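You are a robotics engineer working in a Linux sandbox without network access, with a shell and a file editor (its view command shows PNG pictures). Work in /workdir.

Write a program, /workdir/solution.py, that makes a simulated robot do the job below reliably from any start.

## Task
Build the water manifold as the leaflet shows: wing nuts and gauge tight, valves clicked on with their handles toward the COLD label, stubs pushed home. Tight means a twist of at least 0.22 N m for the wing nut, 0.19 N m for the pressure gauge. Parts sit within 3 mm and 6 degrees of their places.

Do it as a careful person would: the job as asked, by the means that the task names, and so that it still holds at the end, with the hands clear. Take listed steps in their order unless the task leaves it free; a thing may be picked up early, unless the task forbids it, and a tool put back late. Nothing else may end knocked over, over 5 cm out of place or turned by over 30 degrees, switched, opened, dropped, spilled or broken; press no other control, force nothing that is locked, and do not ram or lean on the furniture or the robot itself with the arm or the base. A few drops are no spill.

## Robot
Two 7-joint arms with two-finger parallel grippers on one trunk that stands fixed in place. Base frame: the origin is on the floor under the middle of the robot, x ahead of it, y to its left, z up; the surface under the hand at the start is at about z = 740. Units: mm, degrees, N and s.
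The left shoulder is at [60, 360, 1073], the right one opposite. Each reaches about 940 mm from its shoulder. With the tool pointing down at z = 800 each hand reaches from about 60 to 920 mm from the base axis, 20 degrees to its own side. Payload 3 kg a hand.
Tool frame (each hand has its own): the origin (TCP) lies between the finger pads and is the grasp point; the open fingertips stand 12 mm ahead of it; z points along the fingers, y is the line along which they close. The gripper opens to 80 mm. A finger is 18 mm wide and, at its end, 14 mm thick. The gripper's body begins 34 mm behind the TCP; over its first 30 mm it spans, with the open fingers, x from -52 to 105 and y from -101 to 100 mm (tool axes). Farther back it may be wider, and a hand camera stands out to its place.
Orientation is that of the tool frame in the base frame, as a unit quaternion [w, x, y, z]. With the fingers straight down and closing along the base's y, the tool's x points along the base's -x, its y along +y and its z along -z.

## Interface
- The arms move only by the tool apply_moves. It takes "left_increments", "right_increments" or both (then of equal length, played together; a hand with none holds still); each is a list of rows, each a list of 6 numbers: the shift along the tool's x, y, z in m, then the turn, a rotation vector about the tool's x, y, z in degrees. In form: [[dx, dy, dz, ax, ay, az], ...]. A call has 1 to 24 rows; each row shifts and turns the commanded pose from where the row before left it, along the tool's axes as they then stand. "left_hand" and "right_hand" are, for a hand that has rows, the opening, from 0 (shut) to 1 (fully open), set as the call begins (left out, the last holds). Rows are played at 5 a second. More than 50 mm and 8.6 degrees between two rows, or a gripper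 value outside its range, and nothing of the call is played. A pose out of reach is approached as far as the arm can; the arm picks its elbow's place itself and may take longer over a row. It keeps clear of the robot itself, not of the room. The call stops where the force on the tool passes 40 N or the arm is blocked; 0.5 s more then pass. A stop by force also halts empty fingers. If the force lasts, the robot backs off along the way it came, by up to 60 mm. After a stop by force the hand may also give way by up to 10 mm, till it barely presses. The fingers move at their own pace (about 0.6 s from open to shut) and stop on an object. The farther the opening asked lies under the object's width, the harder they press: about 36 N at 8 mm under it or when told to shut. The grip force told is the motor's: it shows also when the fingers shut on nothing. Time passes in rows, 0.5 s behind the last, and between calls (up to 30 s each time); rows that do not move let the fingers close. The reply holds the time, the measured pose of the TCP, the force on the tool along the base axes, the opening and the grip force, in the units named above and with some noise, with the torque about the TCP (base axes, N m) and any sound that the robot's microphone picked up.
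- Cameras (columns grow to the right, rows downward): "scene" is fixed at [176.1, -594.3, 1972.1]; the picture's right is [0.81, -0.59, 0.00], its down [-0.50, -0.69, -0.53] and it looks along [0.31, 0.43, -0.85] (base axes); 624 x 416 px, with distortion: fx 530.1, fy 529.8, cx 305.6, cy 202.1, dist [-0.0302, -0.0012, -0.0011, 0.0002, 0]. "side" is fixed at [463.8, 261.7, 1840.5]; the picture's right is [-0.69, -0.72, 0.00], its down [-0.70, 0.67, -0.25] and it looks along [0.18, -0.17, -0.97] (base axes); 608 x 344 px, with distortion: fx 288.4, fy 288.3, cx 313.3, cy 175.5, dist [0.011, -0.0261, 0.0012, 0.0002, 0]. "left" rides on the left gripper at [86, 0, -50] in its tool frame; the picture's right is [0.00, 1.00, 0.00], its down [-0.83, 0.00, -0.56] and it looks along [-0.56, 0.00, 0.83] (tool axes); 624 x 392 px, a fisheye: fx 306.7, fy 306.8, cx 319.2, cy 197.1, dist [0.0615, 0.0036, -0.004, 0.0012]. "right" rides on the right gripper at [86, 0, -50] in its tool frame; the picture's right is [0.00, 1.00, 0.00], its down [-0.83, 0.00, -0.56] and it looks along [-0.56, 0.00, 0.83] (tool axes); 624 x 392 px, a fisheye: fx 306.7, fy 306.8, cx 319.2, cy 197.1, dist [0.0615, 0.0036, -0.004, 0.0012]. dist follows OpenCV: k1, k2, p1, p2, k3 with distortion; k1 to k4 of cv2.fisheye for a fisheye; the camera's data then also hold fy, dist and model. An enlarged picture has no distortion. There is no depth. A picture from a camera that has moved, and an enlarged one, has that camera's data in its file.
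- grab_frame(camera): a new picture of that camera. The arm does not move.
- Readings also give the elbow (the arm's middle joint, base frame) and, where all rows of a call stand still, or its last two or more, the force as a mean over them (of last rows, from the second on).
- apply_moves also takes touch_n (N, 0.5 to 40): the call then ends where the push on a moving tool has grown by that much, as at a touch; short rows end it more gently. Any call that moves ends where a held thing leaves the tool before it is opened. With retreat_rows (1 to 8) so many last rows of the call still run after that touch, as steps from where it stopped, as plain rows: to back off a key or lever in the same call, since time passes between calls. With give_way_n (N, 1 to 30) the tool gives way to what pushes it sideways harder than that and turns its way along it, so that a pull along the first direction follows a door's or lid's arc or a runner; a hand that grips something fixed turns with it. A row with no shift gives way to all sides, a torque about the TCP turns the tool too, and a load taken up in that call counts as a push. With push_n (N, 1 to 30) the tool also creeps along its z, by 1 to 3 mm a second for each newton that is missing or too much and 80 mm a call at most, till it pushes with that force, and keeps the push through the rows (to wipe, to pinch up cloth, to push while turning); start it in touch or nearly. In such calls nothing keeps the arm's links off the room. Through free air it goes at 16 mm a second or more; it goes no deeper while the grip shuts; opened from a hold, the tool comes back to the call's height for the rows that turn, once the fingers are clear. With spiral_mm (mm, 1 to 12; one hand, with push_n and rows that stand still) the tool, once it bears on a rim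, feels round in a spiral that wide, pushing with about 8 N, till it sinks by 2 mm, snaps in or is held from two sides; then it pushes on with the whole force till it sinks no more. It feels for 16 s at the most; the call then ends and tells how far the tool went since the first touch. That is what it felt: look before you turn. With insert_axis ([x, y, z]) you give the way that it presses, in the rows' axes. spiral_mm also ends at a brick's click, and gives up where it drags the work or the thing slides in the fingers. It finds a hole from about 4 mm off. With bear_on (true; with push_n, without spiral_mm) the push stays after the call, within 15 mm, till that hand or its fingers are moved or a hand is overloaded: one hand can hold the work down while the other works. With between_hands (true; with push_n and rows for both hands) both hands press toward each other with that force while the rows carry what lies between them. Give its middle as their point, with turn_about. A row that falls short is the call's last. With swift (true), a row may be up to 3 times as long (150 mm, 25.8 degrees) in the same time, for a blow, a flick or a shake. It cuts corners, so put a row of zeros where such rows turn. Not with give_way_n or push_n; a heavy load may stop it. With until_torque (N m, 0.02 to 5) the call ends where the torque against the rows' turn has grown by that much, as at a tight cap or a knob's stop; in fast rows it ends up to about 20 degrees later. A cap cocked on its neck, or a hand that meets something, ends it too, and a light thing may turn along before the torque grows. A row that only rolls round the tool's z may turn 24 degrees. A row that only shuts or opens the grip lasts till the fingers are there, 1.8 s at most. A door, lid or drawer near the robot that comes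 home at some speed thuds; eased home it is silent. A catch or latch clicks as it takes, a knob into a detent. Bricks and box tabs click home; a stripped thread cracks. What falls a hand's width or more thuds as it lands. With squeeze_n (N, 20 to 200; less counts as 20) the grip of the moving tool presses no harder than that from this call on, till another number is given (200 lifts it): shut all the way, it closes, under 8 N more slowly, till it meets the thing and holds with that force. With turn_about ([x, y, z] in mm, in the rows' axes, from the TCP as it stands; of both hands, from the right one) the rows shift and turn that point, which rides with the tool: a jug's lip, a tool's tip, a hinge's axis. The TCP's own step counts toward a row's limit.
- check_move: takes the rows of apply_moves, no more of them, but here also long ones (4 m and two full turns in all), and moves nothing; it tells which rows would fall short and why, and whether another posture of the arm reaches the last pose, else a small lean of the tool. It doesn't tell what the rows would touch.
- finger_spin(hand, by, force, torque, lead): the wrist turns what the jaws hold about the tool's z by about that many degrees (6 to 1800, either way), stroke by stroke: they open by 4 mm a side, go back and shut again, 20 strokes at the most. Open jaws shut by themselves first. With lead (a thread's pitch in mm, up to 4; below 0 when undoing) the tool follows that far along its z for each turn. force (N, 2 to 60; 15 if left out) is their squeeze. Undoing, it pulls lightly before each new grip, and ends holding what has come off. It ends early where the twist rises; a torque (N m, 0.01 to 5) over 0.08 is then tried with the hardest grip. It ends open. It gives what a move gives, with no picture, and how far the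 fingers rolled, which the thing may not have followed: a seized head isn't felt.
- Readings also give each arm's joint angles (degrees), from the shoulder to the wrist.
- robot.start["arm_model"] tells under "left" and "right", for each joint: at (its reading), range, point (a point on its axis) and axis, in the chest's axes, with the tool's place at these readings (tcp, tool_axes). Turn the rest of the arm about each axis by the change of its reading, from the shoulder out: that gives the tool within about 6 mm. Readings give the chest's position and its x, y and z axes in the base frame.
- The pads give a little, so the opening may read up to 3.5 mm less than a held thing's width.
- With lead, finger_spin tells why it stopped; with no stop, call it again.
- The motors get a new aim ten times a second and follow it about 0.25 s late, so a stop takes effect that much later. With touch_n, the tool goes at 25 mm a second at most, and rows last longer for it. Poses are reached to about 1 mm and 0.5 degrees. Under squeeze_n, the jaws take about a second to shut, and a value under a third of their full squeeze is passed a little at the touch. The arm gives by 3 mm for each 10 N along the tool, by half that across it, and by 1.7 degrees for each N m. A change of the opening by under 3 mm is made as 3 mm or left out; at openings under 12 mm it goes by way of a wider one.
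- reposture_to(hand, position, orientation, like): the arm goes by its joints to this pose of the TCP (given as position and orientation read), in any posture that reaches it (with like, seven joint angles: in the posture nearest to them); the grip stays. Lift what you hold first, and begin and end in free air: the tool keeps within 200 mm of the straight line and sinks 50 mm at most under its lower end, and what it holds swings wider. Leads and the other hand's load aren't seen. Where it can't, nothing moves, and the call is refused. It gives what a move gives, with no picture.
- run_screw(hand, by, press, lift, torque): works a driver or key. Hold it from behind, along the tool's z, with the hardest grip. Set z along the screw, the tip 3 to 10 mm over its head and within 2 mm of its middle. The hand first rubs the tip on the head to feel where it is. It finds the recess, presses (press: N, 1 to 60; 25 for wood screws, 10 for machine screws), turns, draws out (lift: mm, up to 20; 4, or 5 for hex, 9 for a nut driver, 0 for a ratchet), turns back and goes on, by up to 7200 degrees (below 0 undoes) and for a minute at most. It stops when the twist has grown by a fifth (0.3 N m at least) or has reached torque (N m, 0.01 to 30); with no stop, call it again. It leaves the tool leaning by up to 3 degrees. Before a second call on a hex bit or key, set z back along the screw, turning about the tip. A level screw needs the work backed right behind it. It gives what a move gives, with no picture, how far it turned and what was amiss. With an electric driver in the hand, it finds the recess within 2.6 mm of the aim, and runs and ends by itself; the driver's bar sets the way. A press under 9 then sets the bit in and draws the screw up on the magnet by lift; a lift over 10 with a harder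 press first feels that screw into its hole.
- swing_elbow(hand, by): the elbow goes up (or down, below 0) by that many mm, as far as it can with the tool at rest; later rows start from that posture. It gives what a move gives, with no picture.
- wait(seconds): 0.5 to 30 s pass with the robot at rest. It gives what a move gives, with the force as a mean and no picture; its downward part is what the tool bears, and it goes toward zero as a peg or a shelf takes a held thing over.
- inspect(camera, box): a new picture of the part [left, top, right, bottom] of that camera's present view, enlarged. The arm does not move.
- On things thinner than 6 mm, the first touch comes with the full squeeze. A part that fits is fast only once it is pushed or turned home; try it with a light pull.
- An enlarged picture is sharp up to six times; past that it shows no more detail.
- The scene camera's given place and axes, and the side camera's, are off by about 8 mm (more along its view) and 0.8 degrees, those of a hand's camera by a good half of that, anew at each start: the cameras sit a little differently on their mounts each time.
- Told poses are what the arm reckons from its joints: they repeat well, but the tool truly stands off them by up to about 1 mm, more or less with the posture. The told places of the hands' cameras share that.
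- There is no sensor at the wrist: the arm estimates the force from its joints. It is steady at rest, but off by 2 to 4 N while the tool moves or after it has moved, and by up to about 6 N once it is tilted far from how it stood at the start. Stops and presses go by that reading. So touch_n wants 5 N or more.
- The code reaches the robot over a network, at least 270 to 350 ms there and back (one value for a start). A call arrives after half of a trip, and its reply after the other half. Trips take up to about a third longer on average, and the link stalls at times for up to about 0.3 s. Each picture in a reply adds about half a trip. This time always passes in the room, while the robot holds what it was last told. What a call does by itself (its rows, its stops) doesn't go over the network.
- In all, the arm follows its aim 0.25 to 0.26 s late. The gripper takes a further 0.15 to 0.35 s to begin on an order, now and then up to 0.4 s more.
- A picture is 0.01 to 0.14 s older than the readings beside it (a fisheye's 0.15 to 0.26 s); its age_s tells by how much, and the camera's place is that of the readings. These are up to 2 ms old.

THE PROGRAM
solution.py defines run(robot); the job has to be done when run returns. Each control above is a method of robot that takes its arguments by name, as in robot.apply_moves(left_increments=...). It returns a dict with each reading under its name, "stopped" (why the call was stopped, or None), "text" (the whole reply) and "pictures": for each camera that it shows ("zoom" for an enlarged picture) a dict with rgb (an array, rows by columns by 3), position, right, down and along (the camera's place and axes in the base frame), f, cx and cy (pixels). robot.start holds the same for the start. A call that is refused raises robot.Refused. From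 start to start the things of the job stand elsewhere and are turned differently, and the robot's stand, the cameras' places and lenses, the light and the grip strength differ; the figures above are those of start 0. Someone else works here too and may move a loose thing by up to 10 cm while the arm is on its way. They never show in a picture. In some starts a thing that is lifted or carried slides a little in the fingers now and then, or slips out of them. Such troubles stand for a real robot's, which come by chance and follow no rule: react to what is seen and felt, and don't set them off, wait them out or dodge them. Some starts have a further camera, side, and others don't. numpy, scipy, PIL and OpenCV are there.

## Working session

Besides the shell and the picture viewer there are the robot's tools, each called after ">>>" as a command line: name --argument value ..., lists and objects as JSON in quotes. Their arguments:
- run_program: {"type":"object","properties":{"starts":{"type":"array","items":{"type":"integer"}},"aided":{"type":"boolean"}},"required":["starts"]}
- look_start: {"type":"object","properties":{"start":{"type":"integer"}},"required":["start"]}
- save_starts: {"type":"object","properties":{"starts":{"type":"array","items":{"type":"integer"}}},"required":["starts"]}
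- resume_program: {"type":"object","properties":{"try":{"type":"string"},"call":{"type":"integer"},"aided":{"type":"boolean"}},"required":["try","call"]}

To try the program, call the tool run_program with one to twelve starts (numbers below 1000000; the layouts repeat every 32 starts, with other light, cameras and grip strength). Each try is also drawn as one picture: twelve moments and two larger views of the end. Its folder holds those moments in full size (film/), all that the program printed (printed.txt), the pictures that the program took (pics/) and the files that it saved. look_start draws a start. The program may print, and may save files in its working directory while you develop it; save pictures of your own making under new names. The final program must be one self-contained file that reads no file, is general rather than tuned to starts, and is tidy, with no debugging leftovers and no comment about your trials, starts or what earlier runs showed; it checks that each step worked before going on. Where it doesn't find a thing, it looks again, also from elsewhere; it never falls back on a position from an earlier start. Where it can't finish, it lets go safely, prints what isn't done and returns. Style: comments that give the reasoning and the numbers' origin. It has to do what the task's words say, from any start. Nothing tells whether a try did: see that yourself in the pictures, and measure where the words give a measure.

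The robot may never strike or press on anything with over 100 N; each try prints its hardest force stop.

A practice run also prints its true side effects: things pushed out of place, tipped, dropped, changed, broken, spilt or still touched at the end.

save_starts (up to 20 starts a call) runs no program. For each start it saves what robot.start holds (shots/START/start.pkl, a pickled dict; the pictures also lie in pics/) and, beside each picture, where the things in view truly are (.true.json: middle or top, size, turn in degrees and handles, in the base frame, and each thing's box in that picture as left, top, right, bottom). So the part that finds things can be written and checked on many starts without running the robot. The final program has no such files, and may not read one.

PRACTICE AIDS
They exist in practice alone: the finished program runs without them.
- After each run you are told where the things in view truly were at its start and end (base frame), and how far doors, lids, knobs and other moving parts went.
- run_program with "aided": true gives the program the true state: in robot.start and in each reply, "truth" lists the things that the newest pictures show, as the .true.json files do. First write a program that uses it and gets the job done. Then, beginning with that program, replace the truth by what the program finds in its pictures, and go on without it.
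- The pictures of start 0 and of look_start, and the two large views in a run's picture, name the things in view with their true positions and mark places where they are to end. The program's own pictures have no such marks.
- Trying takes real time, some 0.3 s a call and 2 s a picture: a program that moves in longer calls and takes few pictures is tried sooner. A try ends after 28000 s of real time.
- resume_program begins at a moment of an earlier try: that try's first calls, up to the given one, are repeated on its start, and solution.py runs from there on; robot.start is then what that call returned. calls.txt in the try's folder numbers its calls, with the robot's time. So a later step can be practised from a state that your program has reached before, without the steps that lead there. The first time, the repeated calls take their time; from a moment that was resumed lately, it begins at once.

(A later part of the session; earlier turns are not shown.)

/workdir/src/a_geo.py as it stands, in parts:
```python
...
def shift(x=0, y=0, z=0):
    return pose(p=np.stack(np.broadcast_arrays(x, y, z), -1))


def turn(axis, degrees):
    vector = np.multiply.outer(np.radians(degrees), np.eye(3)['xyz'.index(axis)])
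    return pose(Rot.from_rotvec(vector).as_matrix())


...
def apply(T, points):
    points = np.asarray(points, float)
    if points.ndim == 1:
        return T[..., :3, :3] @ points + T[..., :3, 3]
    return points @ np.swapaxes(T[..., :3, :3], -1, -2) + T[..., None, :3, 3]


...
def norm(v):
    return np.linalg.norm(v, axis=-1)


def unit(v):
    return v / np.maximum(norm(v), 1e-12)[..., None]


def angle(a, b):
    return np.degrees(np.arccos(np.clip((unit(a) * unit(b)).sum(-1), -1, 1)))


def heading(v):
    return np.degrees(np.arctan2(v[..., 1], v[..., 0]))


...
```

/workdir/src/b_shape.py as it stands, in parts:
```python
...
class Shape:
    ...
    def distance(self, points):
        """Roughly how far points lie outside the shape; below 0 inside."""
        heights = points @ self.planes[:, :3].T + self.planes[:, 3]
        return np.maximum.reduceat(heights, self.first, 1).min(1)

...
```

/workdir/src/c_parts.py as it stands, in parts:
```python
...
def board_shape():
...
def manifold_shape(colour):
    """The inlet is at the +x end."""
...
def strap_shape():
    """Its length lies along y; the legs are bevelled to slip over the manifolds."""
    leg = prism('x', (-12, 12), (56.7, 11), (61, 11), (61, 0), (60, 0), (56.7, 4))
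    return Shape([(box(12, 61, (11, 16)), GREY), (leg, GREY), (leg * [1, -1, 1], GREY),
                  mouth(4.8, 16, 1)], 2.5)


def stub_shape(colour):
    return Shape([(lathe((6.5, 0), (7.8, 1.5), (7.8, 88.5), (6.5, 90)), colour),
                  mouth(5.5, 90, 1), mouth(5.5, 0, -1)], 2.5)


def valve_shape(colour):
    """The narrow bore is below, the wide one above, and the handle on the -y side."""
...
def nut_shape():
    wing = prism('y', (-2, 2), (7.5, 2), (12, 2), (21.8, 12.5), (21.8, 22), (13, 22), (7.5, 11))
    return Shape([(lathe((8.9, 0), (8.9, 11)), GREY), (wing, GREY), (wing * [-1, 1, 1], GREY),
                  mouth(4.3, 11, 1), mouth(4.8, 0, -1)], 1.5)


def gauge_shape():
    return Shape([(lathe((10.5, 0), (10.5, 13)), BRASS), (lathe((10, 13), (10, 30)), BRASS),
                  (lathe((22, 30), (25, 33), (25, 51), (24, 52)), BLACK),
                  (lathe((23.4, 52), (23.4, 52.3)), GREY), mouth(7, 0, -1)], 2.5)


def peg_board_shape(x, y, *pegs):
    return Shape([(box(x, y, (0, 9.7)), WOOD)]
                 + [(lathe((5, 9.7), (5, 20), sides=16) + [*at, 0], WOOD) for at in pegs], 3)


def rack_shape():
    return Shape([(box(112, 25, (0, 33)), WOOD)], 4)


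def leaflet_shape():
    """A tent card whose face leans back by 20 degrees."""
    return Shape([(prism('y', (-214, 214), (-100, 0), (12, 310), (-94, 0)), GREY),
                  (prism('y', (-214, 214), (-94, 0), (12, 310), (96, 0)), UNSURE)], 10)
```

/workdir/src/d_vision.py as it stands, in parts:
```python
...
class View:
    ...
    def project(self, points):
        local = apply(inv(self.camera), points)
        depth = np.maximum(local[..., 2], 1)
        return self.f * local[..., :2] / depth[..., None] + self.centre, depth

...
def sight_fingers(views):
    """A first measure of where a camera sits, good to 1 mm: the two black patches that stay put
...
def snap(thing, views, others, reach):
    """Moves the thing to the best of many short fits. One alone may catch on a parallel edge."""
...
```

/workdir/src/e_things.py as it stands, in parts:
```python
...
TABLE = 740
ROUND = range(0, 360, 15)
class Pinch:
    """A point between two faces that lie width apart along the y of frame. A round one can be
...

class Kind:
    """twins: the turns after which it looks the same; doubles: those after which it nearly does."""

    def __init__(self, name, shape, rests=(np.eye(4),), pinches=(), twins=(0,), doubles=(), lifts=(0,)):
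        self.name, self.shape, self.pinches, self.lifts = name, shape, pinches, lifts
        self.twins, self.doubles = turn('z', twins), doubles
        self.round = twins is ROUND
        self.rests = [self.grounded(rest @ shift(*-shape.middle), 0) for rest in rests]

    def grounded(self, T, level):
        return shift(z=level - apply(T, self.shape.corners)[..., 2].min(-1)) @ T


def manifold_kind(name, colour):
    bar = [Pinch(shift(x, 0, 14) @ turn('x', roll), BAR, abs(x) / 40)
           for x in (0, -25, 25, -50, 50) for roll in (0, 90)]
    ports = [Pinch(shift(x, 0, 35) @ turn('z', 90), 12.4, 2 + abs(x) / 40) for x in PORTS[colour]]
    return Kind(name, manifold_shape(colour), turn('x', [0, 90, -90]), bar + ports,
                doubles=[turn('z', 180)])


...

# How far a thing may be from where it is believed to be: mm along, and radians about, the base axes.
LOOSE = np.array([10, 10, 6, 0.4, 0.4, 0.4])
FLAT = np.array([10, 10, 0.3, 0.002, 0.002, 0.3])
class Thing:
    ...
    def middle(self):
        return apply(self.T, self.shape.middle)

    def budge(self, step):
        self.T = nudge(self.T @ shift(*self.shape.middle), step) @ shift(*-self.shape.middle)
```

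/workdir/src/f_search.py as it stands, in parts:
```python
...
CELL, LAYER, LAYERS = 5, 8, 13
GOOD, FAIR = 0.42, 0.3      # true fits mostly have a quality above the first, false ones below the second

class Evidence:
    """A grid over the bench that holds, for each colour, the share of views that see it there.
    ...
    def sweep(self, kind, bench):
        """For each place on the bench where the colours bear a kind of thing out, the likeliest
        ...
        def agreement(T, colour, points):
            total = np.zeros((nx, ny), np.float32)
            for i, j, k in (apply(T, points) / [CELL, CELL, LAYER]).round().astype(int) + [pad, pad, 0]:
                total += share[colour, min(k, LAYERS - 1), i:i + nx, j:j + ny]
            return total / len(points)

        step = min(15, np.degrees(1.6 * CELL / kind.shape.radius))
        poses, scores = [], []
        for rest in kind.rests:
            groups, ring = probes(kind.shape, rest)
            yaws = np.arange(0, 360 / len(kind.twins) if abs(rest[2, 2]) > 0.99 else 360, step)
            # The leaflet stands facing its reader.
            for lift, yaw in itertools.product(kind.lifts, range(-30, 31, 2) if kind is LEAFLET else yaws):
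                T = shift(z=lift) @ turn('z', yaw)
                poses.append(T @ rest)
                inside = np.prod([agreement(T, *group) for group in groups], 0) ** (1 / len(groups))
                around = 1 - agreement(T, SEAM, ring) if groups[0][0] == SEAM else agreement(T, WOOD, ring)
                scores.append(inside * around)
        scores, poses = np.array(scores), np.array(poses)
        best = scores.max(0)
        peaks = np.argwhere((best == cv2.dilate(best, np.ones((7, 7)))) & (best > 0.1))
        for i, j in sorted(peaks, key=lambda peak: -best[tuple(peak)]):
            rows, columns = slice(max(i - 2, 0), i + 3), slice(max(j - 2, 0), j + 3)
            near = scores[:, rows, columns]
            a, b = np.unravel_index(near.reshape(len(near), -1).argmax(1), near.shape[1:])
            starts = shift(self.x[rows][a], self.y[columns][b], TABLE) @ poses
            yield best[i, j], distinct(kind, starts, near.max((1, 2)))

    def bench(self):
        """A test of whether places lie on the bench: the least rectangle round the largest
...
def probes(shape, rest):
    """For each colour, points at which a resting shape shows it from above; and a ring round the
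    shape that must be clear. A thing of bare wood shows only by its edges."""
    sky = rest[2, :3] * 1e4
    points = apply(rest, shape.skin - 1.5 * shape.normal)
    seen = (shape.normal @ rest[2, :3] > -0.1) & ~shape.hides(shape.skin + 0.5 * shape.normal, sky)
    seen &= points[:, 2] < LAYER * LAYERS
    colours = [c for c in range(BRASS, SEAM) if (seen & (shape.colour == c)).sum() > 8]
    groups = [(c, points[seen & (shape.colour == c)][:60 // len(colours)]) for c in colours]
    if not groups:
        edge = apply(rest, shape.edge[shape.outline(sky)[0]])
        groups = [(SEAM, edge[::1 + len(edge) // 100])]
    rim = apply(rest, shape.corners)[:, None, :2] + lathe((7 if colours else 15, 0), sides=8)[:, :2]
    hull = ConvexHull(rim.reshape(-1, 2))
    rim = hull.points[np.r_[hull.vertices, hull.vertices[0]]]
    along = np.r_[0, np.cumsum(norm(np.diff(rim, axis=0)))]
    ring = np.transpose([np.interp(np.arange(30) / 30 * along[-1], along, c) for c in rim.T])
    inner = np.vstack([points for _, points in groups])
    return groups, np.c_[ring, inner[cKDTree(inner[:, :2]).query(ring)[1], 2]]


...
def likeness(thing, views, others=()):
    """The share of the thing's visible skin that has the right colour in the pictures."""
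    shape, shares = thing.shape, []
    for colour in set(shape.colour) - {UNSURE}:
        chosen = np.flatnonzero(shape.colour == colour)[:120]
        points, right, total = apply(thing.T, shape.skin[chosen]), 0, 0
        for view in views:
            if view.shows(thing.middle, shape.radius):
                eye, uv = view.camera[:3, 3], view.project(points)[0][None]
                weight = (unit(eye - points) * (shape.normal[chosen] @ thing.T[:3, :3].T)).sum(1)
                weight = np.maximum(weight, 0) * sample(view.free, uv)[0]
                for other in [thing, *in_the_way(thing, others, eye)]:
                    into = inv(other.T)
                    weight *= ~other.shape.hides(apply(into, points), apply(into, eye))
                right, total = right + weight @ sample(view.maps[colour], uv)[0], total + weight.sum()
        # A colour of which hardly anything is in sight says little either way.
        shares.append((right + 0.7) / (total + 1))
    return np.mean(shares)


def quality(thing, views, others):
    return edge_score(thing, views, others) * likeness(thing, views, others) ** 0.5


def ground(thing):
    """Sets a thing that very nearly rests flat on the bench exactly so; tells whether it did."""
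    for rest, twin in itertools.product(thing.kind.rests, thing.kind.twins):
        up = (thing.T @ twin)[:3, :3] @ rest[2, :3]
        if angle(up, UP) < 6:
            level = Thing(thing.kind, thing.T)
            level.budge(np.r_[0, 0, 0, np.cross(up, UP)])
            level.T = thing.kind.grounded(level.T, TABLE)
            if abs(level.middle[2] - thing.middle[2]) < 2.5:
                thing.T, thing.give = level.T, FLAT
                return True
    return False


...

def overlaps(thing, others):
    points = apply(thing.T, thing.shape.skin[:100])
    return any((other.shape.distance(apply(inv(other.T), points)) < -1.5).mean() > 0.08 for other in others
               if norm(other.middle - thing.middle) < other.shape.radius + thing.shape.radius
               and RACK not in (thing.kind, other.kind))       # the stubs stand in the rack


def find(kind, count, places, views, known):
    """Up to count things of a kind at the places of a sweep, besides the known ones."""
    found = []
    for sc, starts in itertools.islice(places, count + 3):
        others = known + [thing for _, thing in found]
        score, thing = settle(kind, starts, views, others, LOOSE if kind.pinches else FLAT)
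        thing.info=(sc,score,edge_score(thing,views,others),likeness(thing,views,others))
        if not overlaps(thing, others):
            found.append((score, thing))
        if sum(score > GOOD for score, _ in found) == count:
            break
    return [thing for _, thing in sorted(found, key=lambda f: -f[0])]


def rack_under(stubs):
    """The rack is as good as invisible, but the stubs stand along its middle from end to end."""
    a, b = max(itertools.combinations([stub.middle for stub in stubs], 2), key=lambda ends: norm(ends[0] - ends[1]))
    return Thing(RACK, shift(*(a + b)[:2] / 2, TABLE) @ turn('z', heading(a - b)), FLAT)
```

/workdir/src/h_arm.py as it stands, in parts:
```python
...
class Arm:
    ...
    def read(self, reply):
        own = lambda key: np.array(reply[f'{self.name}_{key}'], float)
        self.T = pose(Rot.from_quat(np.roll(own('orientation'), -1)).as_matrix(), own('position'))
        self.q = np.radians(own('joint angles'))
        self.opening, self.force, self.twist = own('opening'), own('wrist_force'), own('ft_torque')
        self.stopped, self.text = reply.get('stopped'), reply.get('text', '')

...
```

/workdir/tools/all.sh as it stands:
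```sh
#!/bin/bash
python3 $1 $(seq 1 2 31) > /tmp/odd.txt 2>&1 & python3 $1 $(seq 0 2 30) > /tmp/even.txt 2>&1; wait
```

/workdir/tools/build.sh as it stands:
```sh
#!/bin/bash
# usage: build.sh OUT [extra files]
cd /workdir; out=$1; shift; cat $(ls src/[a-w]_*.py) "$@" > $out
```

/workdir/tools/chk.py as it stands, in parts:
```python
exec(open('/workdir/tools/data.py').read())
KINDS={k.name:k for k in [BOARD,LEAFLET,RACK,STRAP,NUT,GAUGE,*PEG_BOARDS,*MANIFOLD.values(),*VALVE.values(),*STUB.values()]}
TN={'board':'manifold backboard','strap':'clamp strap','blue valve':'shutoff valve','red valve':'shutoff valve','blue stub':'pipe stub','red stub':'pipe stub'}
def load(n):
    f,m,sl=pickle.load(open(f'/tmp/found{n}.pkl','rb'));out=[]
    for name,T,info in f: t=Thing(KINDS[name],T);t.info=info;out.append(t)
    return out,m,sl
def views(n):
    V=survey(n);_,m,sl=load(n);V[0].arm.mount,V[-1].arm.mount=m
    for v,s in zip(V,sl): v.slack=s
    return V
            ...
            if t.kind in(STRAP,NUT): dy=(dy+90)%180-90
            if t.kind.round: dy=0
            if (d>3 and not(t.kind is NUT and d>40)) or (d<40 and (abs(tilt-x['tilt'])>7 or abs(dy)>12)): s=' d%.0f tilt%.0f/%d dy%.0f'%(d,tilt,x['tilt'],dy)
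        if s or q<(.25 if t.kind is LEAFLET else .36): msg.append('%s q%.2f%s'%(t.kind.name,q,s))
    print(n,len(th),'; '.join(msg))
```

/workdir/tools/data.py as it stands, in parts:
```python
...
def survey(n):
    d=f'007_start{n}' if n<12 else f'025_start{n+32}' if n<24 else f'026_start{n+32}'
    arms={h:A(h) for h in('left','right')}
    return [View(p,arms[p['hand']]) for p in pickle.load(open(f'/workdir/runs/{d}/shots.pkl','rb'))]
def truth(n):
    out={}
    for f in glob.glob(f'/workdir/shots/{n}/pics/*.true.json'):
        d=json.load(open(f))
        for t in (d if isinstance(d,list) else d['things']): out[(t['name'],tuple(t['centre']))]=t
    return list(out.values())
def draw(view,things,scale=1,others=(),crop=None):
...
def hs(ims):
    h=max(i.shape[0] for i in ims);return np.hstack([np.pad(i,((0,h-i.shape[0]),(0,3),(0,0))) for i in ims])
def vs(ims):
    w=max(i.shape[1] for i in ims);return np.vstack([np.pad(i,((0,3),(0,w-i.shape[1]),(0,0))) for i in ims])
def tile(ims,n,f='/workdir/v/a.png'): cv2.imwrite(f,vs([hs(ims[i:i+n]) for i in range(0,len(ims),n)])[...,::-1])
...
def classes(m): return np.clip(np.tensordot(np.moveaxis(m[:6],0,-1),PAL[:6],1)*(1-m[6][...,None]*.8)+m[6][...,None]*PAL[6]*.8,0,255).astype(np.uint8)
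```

View /workdir/v/a.png

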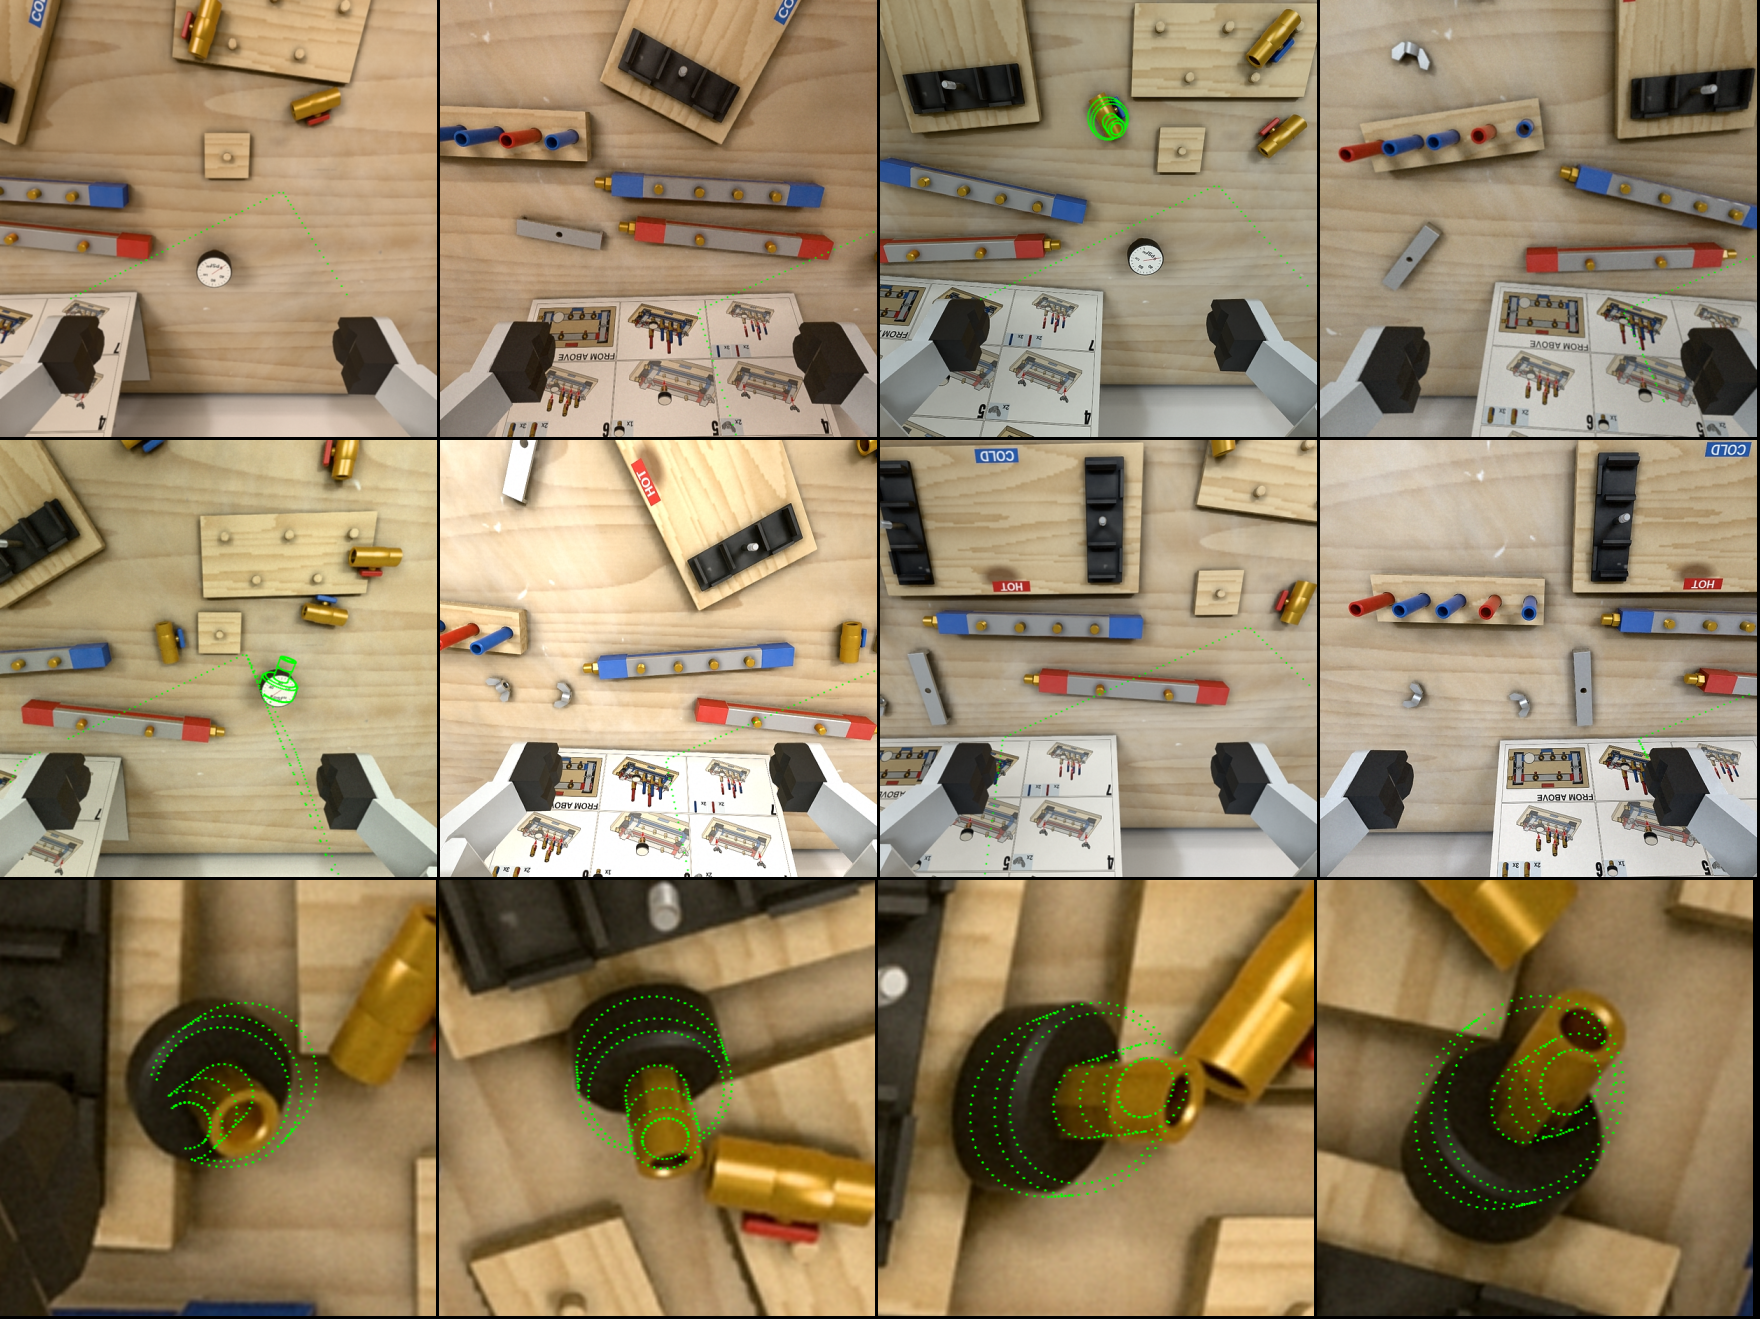

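```bash
cd /workdir; python3 - <<'E'
s=open('src/e_things.py').read()
old=s[s.index("class Kind:"):s.index("    def grounded(")]
s=s.replace(old,'''class Kind:
    """rests: how it lies on a level top; leans: how else it is found, propped on something;
    lifts: how far above the bench. twins: the turns about its z after which it looks the same;
    doubles: the moves after which it nearly does."""

    def __init__(self, name, shape, count=1, rests=(np.eye(4),), pinches=(), leans=(), lifts=(0,),
                 twins=(0,), doubles=()):
        self.name, self.shape, self.count, self.pinches, self.lifts = name, shape, count, pinches, lifts
        self.twins, self.doubles = turn('z', twins), doubles
        self.round = twins is ROUND
        self.rests, self.leans = ([self.grounded(R @ shift(*-shape.middle), 0) for R in turns]
                                  for turns in (rests, leans))

''')
old=s[s.index("    return Kind(name, manifold_shape"):s.index("# How far a thing may be")]
s=s.replace(old,'''    return Kind(name, manifold_shape(colour), 1, turn('x', [0, 90, -90]), bar + ports,
                doubles=[turn('z', 180)])


def valve_kind(name, colour):
    # Lying, it rolls till the handle touches, 112 degrees from upright, unless something stops it.
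    lying = lambda roll, pitch=0: turn('y', pitch) @ turn('x', roll) @ turn('y', 90) @ turn('z', 90)
    body = [Pinch(shift(z=z), 24, cost, ROUND)
            for z, cost in ((4, 1), (8, 1), (28, 0.5), (44, 0.2), (48, 0), (52, 0.4))]
    ends = Pinch(shift(z=28) @ turn('x', 90), 56, 1.5)
    leans = [lying(60), lying(0)] + [lying(roll, pitch) for roll in (100, 40) for pitch in (14, -14)]
    return Kind(name, valve_shape(colour), len(PORTS[colour]), [np.eye(4), lying(112), lying(-112)],
                body + [ends], leans, (0, 10), doubles=[shift(z=56) @ turn('y', 180)])


def stub_kind(name, colour):
    return Kind(name, stub_shape(colour), len(PORTS[colour]), turn('y', [0, 90]),
                [Pinch(shift(z=z), 15.6, cost, ROUND) for z, cost in ((8, 0), (45, 1), (82, 0))],
                lifts=(0, 8), twins=ROUND)


BOARD = Kind('board', board_shape())
MANIFOLD = {BLUE: manifold_kind('cold manifold', BLUE), RED: manifold_kind('hot manifold', RED)}
VALVE = {BLUE: valve_kind('blue valve', BLUE), RED: valve_kind('red valve', RED)}
STUB = {BLUE: stub_kind('blue stub', BLUE), RED: stub_kind('red stub', RED)}
STRAP = Kind('strap', strap_shape(), 2, turn('y', [0, 90, 180]),
             [Pinch(shift(0, y, 13.5) @ turn('z', 90), 24, abs(y) / 40) for y in (0, -20, 20, -40, 40)],
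             twins=(0, 180))
NUT = Kind('wing nut', nut_shape(), 2, turn('x', [0, 90, 180]),
           [Pinch(shift(z=8), 17.8), Pinch(shift(z=17) @ turn('z', 90), 43.6, 0.5),
            Pinch(shift(z=5.5) @ turn('x', 90), 11, 2)], twins=(0, 180))
GAUGE = Kind('gauge', gauge_shape(), 1, turn('y', [0, 180, 66, 90]),
             [Pinch(shift(z=43), 50, 0, ROUND), Pinch(shift(z=7), 21, 1, ROUND),
              Pinch(shift(z=18), 20, 1, ROUND)], turn('y', [155, 20]), (0, 10), ROUND)
LEAFLET = Kind('leaflet', leaflet_shape())
RACK = Kind('rack', rack_shape())
PEG_BOARD = Kind('peg board', peg_board_shape(110, 50, (-80, 26), (0, 26), (80, 26), (-40, -26), (40, -26)))
STAND = Kind('gauge stand', peg_board_shape(30, 30, (0, 0)), twins=(0, 90, 180, 270))

''')
open('src/e_things.py','w').write(s)

s=open('src/f_search.py').read()
s=s.replace("        for rest in kind.rests:\n","        for rest in kind.rests + kind.leans:\n")
s=s.replace("""    return groups, np.c_[ring, inner[cKDTree(inner[:, :2]).query(ring)[1], 2]]
""","""    gap, nearest = cKDTree(inner[:, :2]).query(ring)
    return groups, np.c_[ring, inner[nearest, 2]][gap < 45]
""")
old=s[s.index("def ground("):s.index("def overlaps(")]
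s=s.replace(old,'''def levelled(thing):
    """The pose of the rest on the bench that the thing is close to, if there is one."""
    for rest, twin in itertools.product(thing.kind.rests, thing.kind.twins):
        up = (thing.T @ twin)[:3, :3] @ rest[2, :3]
        if angle(up, UP) < (8 if thing.kind.round else 16):
            level = Thing(thing.kind, thing.T @ twin)
            level.budge(np.r_[0, 0, 0, unit(np.cross(up, UP)) * np.radians(angle(up, UP))])
            T = thing.kind.grounded(level.T, TABLE)
            if abs(T[2, 3] - level.T[2, 3]) < 6:
                return T


def settle(kind, starts, views, others, give=LOOSE, reaches=(10, 5)):
    """The best fit of a kind of thing from these starting poses, and its quality."""
    def refined(T, give, reaches):
        thing = Thing(kind, T, give)
        for reach in reaches:
            snap(thing, views, others, reach)
        fit([thing], views, others, (1.5,), slack=0.001)
        return quality(thing, views, others), thing

    best = lambda fits: max(fits, key=lambda found: found[0])
    fits = []
    for T in starts:
        fits.append(refined(T, give, reaches))
        if fits[-1][0] > GOOD:
            break
    score, thing = best(fits)
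    if score > FAIR / 2:
        score, thing = best([(score, thing)] + [refined(thing.T @ d, give, (6, 3)) for d in kind.doubles])
        # Height and lean are what pictures from above tell worst, so a plain rest is preferred.
        if give is not FLAT and levelled(thing) is not None:
            flat = refined(levelled(thing), FLAT, (3,))
            if flat[0] > score - 0.04:
                return flat
    return score, thing


''')
old=s[s.index("def find("):s.index("def rack_under(")]
s=s.replace(old,'''def find(kind, count, places, views, known):
    """Up to count things of a kind at the places of a sweep, besides the known ones."""
    found = []
    for starts in itertools.islice(places, count + 3):
        others = known + [thing for score, thing in found if score > FAIR]
        score, thing = settle(kind, starts, views, others, LOOSE if kind.pinches else FLAT)
        found.append((score, thing))
        if sum(score > GOOD for score, _ in found) == count:
            break
    kept = []
    for score, thing in sorted(found, key=lambda f: -f[0]):
        if score > POOR and not overlaps(thing, known + kept):
            kept.append(thing)
    return kept[:count]


''')
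s=s.replace("yield best[i, j], distinct","yield distinct")
s=s.replace("GOOD, FAIR = 0.42, 0.3      # true fits mostly have a quality above the first, false ones below the second",
"# The quality of a fit: a true one mostly lies above GOOD, and seldom below FAIR; a false one below POOR.\nGOOD, FAIR, POOR = 0.42, 0.3, 0.19")
s=s.replace("if score > FAIR / 2:","if score > POOR:")
s+='''

class Scene:
    """All that is known to be on the bench."""

    # Large and colourful things come first: once known, they no longer pass for the plainer ones.
    ORDER = [[BOARD, *MANIFOLD.values(), LEAFLET], [*VALVE.values(), *STUB.values(), STRAP, GAUGE],
             [NUT, PEG_BOARD, STAND]]

    def __init__(self, views):
        """From the first views, by which the cameras' mounts are measured too."""
        self.things = []
        evidence = Evidence(views, [])
        self.bench = evidence.bench()
        for starts in itertools.islice(evidence.sweep(BOARD, self.bench), 1):
            fit([Thing(BOARD, starts[0], FLAT)], views, reaches=(10, 5, 3, 2), calibrate=True)
        self.search(views)
        rough = self.of(LEAFLET, RACK)
        fit(self.without(*rough), views, rough, (3, 2, 1), calibrate=True)

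    def of(self, *kinds):
        return [thing for thing in self.things if thing.kind in kinds]

    def without(self, *things):
        return [thing for thing in self.things if thing not in things]

    def missing(self):
        return [kind for kinds in self.ORDER for kind in kinds if len(self.of(kind)) < kind.count]

    def search(self, views, *bounds):
        """Looks for whatever is missing."""
        for kinds in self.ORDER:
            kinds = [kind for kind in kinds if kind in self.missing()]
            evidence = Evidence(views, self.things, *bounds) if kinds else None
            for kind in kinds:
                places = evidence.sweep(kind, self.bench)
                self.things += find(kind, kind.count - len(self.of(kind)), places, views, self.things)
        racked = [stub for stub in self.of(*STUB.values()) if 45 < stub.middle[2] - TABLE < 62]
        if len(racked) == 5:
            self.things = self.without(*self.of(RACK)) + [rack_under(racked)]
'''
open('src/f_search.py','w').write(s)
E
cat > /tmp/s1.py <<'E'
exec(open('/workdir/tools/data.py').read())
for n in map(int,sys.argv[1:]):
    t0=time.time();V=survey(n);sight_fingers(V[:5]);sight_fingers(V[5:])
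    S=Scene(V);known=S.things
    print(n,'%.1f'%(time.time()-t0),[k.name for k in S.missing()],flush=True)
    pickle.dump(([(t.kind.name,t.T,(t.give is FLAT,quality(t,V,known))) for t in known],[V[0].arm.mount,V[-1].arm.mount],[v.slack for v in V]),open(f'/tmp/found{n}.pkl','wb'))
E
sed -i 's/\*PEG_BOARDS/PEG_BOARD,STAND/; s/q<(.25 if t.kind is LEAFLET else .36)/q<(.25 if t.kind is LEAFLET else .1 if t.kind is RACK else .36)/; s/if t.kind.round: dy=0/if t.kind.round or t.kind in VALVE.values(): dy=0/' tools/chk.py
tools/all.sh /tmp/s1.py; sort -n /tmp/odd.txt /tmp/even.txt | tr '\n' ';'; python3 tools/chk.py
```

```text
0 26.2 [];1 23.9 [];2 26.8 [];3 50.7 ['wing nut'];4 19.2 ['leaflet', 'red valve'];5 21.9 [];6 20.6 [];7 25.0 [];8 42.3 [];9 23.5 [];10 24.3 [];11 24.6 [];12 24.6 [];13 21.6 [];14 26.5 ['leaflet'];15 22.5 [];16 22.5 [];17 40.8 [];18 37.5 ['leaflet'];19 22.0 [];20 21.4 [];21 24.6 ['leaflet'];22 28.7 [];23 23.8 [];24 22.9 ['leaflet'];25 26.0 [];26 29.8 [];27 26.8 [];28 24.3 [];29 22.8 ['leaflet'];30 24.0 [];31 22.2 [];0 22 blue valve q0.51 d5 tilt91/91 dy0
1 22 
2 22 blue valve q0.36 d4 tilt90/92 dy0; strap q0.60 d3 tilt7/0 dy0; wing nut q0.35
3 21 leaflet q0.08; blue valve q0.33; blue valve q0.29 d5 tilt94/92 dy0; blue valve q0.26; red valve q0.33 d4 tilt91/92 dy0; red valve q0.28 d7 tilt88/92 dy0
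4 20 red stub q0.68 d3 tilt0/0 dy0; wing nut q0.28
5 22 
6 22 
7 22 
8 22 leaflet q0.22; blue valve q0.29 d9 tilt91/92 dy0; strap q0.38 d3 tilt3/0 dy-0; wing nut q0.30; wing nut q0.32
9 22 leaflet q0.25
10 22 blue valve q0.24 d6 tilt89/92 dy0; wing nut q0.34
11 22 blue valve q0.37 d4 tilt92/92 dy0
12 22 leaflet q0.19; red valve q0.33 d6 tilt90/92 dy0; red stub q0.72 d3 tilt3/0 dy0
13 22 leaflet q0.23
14 21 
15 22 wing nut q0.34
16 22 
17 22 leaflet q0.20
18 21 blue valve q0.45 d3 tilt90/91 dy0; blue valve q0.41 d3 tilt91/92 dy0; blue valve q0.36 d4 tilt90/92 dy0; red valve q0.43 d3 tilt90/92 dy0; red valve q0.41 d3 tilt90/91 dy0
19 22 wing nut q0.35
20 22 
21 21 blue valve q0.40 d3 tilt91/90 dy0; wing nut q0.31; wing nut q0.22
22 22 leaflet q0.23; red valve q0.46 d5 tilt90/92 dy0; strap q0.56 d5 tilt13/0 dy0
23 22 wing nut q0.36
24 21 wing nut q0.26
25 22 
26 22 
27 22 leaflet q0.23; blue valve q0.40 d3 tilt94/92 dy0
28 22 blue valve q0.48 d8 tilt92/92 dy0; wing nut q0.32
29 21 blue valve q0.41 d4 tilt92/92 dy0; wing nut q0.32
30 22 
31 22 
```

```bash
cd /workdir; cat > /tmp/s2.py <<'E'
__name__='x';exec(open('/workdir/tools/chk.py').read())
ims=[]
for n,name in ((0,'blue valve'),(8,'blue valve'),(10,'blue valve'),(28,'blue valve'),(3,'red valve'),(22,'strap')):
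    th,_,_=load(n);V=views(n);tr=[x for x in truth(n) if x['name']==TN[name]]
    t=max((t for t in th if t.kind.name==name),key=lambda t:min(norm(x['centre']-t.middle) for x in tr));x=min(tr,key=lambda x:norm(x['centre']-t.middle));print(n,t.middle,x['centre'],x['foot_top_z'],t.info,t.T[2,:3])
    vs_=sorted(V,key=lambda v:norm(v.project(t.middle)[0]-[312,250]))[:3]
    ims+=[draw(v,[t],3,others=th,crop=(t.middle,145)) for v in vs_]
tile(ims,6)
E
python3 /tmp/s2.py
```

```text
0 [587.89 400.61 757.61] [587.0, 397.0, 761.0] [743.0, 778.0] (False, np.float64(0.5068550875292464)) [ 0.39  0.92 -0.02]
8 [614.59 160.36 746.81] [618.0, 168.0, 751.0] [732.0, 769.0] (False, np.float64(0.294182592956951)) [-0.45  0.89 -0.02]
10 [441.55  97.72 746.78] [437.0, 97.0, 751.0] [732.0, 769.0] (False, np.float64(0.24389833584683404)) [-0.03  1.    0.02]
28 [585.42 163.92 745.82] [591.0, 162.0, 751.0] [732.0, 769.0] (False, np.float64(0.48016255925284473)) [ 0.07  1.   -0.04]
3 [584.74 432.09 754.94] [586.0, 429.0, 761.0] [742.0, 779.0] (False, np.float64(0.2842545792472808)) [-0.99  0.15  0.04]
22 [369.62  34.38 751.64] [368.0, 37.0, 748.0] [740.0, 756.0] (False, np.float64(0.5618453719257156)) [-0.22  0.    0.98]
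```

View /workdir/v/a.png

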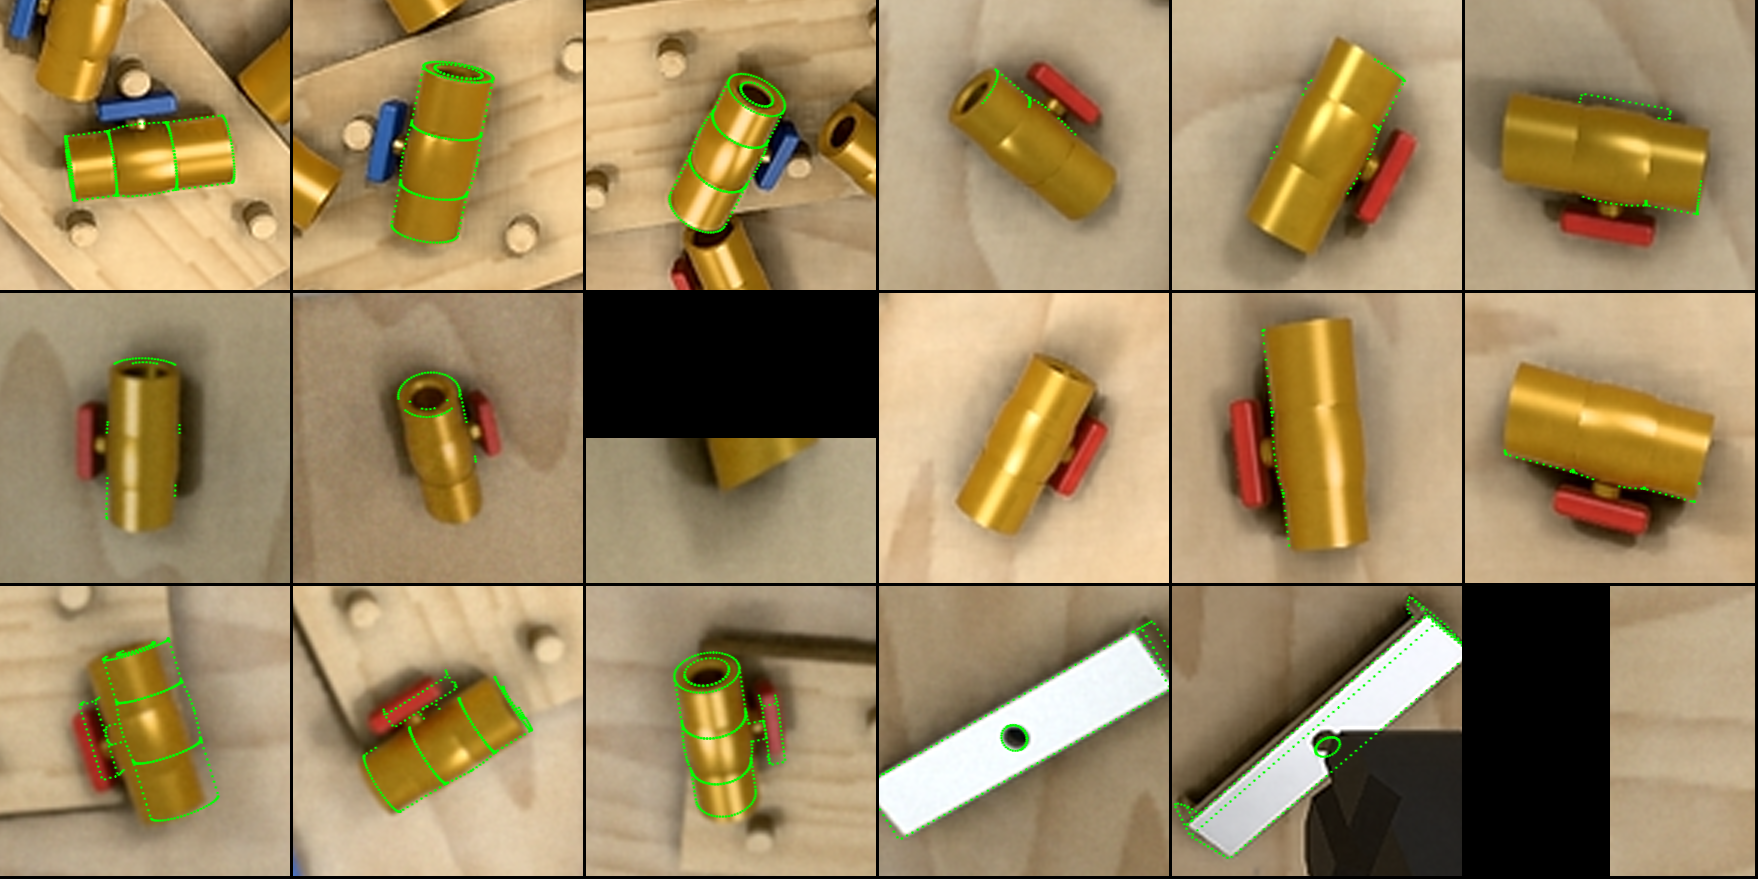

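```bash
cd /workdir; python3 - <<'E'
s=open('src/f_search.py').read()
s=s.replace("""        # A colour of which hardly anything is in sight says little either way.
        shares.append((right + 0.7) / (total + 1))
    return np.mean(shares)
""","""        # A pose gains nothing by hiding a colour that the pictures do not show.
        shares.append((right + 0.4) / (total + 2))
    return np.prod(shares) ** (1 / len(shares))
""")
s=s.replace("""            flat = refined(levelled(thing), FLAT, (3,))
            if flat[0] > score - 0.04:""","""            flat = refined(levelled(thing), FLAT, (6, 3))
            if flat[0] > score - 0.05:""")
s=s.replace("""    points = apply(thing.T, thing.shape.skin[:100])
    return any((other.shape.distance(apply(inv(other.T), points)) < -1.5).mean() > 0.08 for other in others""",
"""    points = apply(thing.T, (thing.shape.skin - 2 * thing.shape.normal)[:100])
    return any((other.shape.distance(apply(inv(other.T), points)) < 0).mean() > 0.2 for other in others""")
old=s[s.index("def find("):s.index("def rack_under(")]
s=s.replace(old,'''def candidates(kind, count, places, views, known):
    """Fits of a kind of thing at the places of a sweep, till count of them are good."""
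    found = []
    for starts in itertools.islice(places, count + 3):
        others = known + [thing for score, thing in found if score > GOOD]
        found.append(settle(kind, starts, views, others, LOOSE if kind.pinches else FLAT))
        if sum(score > GOOD for score, _ in found) == count:
            break
    return found


''')
old=s[s.index("            for kind in kinds:\n                places"):s.index("        racked = ")]
s=s.replace(old,'''            found = [found for kind in kinds for found in candidates(
                kind, kind.count - len(self.of(kind)), evidence.sweep(kind, self.bench), views, self.things)]
            for score, thing in sorted(found, key=lambda found: -found[0]):
                # The leaflet's print spoils its score, but nothing else is like it.
                believed = score > POOR or thing.kind is LEAFLET
                if believed and thing.kind in self.missing() and not overlaps(thing, self.things):
                    self.things.append(thing)
''')
old=s[s.index("        for starts in itertools.islice(evidence.sweep(BOARD"):s.index("        self.search(views)")]
s=s.replace(old,'''        marks = [Thing(kind, starts[0], FLAT) for kind in (BOARD, *MANIFOLD.values())
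                 for starts in itertools.islice(evidence.sweep(kind, self.bench), 1)]
        fit(marks, views, reaches=(12, 9, 5, 3), calibrate=True)
''')
open('src/f_search.py','w').write(s)
E
tools/all.sh /tmp/s1.py; sort -n /tmp/odd.txt /tmp/even.txt | tr '\n' ';'; python3 tools/chk.py
```

```text
0 24.7 [];1 22.6 [];2 27.2 [];3 25.5 [];4 21.9 [];5 21.9 [];6 24.7 [];7 22.9 [];8 24.0 [];9 25.7 [];10 25.4 [];11 24.3 [];12 23.9 [];13 24.0 [];14 29.9 [];15 24.2 [];16 24.7 [];17 26.1 [];18 40.3 [];19 24.6 [];20 22.6 [];21 28.8 ['wing nut'];22 27.3 [];23 28.0 [];24 23.8 [];25 25.0 [];26 30.6 [];27 28.7 [];28 27.2 [];29 27.6 [];30 24.9 [];31 24.3 [];0 22 
1 22 
2 22 strap q0.60 d4 tilt7/0 dy0; blue valve q0.34 d3 tilt90/92 dy0; wing nut q0.35
3 22 leaflet q0.24; wing nut q0.20
4 22 leaflet q0.20; wing nut q0.34
5 22 
6 22 
7 22 
8 22 wing nut q0.34
9 22 leaflet q0.24
10 22 wing nut q0.34
11 22 leaflet q0.24; blue valve q0.36 d4 tilt92/92 dy0
12 22 leaflet q0.18; red stub q0.70 d3 tilt3/0 dy0; blue valve q0.40 d5 tilt90/92 dy0
13 22 leaflet q0.23
14 22 leaflet q0.12
15 22 wing nut q0.34
16 22 leaflet q0.13
17 22 leaflet q0.20
18 22 leaflet q0.10; blue valve q0.45 d3 tilt90/91 dy0; red valve q0.40 d3 tilt90/91 dy0; blue valve q0.41 d3 tilt92/92 dy0; blue valve q0.39 d3 tilt91/92 dy0
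19 22 wing nut q0.35
20 22 
21 21 leaflet q0.08; blue valve q0.32 d7 tilt91/90 dy0; wing nut q0.31
22 22 strap q0.56 d5 tilt13/0 dy0
23 22 wing nut q0.36
24 22 leaflet q0.14; wing nut q0.28
25 22 
26 22 
27 22 leaflet q0.19; blue valve q0.40 d3 tilt93/92 dy0
28 22 wing nut q0.32
29 22 leaflet q0.10; blue valve q0.40 d4 tilt92/92 dy0; wing nut q0.31
30 22 strap q0.58 d3 tilt0/0 dy0
31 22 leaflet q0.25
```

```bash
cd /workdir; cat > /tmp/s2.py <<'E'
__name__='x';exec(open('/workdir/tools/chk.py').read())
ims=[]
for n in (14,18,21,29):
    th,_,_=load(n);V=views(n);l=[t for t in th if t.kind is LEAFLET];print(n,l[0].middle,heading(l[0].T[:3,0]))
    ims+=[cv2.resize(draw(V[i],l)[330:],None,fx=.7,fy=.7,interpolation=cv2.INTER_AREA) for i in (2,7)]
a=vs([hs(ims[:4]),hs(ims[4:])]);ims=[]
for n,name in ((21,'blue valve'),(12,'blue valve'),(18,'blue valve'),(11,'blue valve'),(3,'wing nut'),(24,'wing nut')):
    th,_,_=load(n);V=views(n);tr=[x for x in truth(n) if x['name']==TN.get(name,name)]
    t=min((t for t in th if t.kind.name==name),key=lambda t:t.info[1]);x=min(tr,key=lambda x:norm(x['centre']-t.middle));print(n,t.middle,x['centre'],x['foot_top_z'],t.info,t.T[2,:3])
    vs_=sorted(V,key=lambda v:norm(v.project(t.middle)[0]-[312,250]))[:3]
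    ims+=[draw(v,[t],3,others=th,crop=(t.middle,145)) for v in vs_]
V=views(21);b=hs([cv2.resize(x,None,fx=.7,fy=.7) for i in (6,7) for x in (V[i].rgb[:450],classes(V[i].maps)[:450])])
tile([a,hs(ims[:6]),hs(ims[6:12]),hs(ims[12:]),b],1)
E
python3 /tmp/s2.py
```

```text
14 [1151.05   55.22  895.  ] 1.9959138921231117
18 [1073.98   84.07  894.97] -17.049932932324243
21 [1136.37  -21.04  895.  ] 7.42608379995237
29 [1123.66 -143.11  895.  ] 10.142271497197976
21 [743.29 357.14 763.7 ] [743.0, 355.0, 757.0] [735.0, 779.0] (False, np.float64(0.32457310081375323)) [ 0.98 -0.22 -0.01]
12 [481.9  162.42 755.47] [482.0, 161.0, 751.0] [732.0, 769.0] (False, np.float64(0.3965142952290956)) [ 0.98 -0.21  0.01]
18 [852.87 220.88 752.55] [850.0, 220.0, 751.0] [732.0, 769.0] (False, np.float64(0.38767098917444465)) [ 0.98  0.22 -0.01]
11 [463.95 337.06 753.84] [464.0, 335.0, 751.0] [732.0, 769.0] (False, np.float64(0.35907744511702255)) [ 1.   -0.03 -0.04]
3 [981.34 203.44 753.15] [604.0, -196.0, 749.0] [740.0, 757.0] (False, np.float64(0.20467407867845772)) [ 0.31 -0.16 -0.94]
24 [1031.27   83.92  749.9 ] [841.0, -355.0, 749.0] [740.0, 757.0] (False, np.float64(0.28063516066383737)) [ 0.23  0.97 -0.08]
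```

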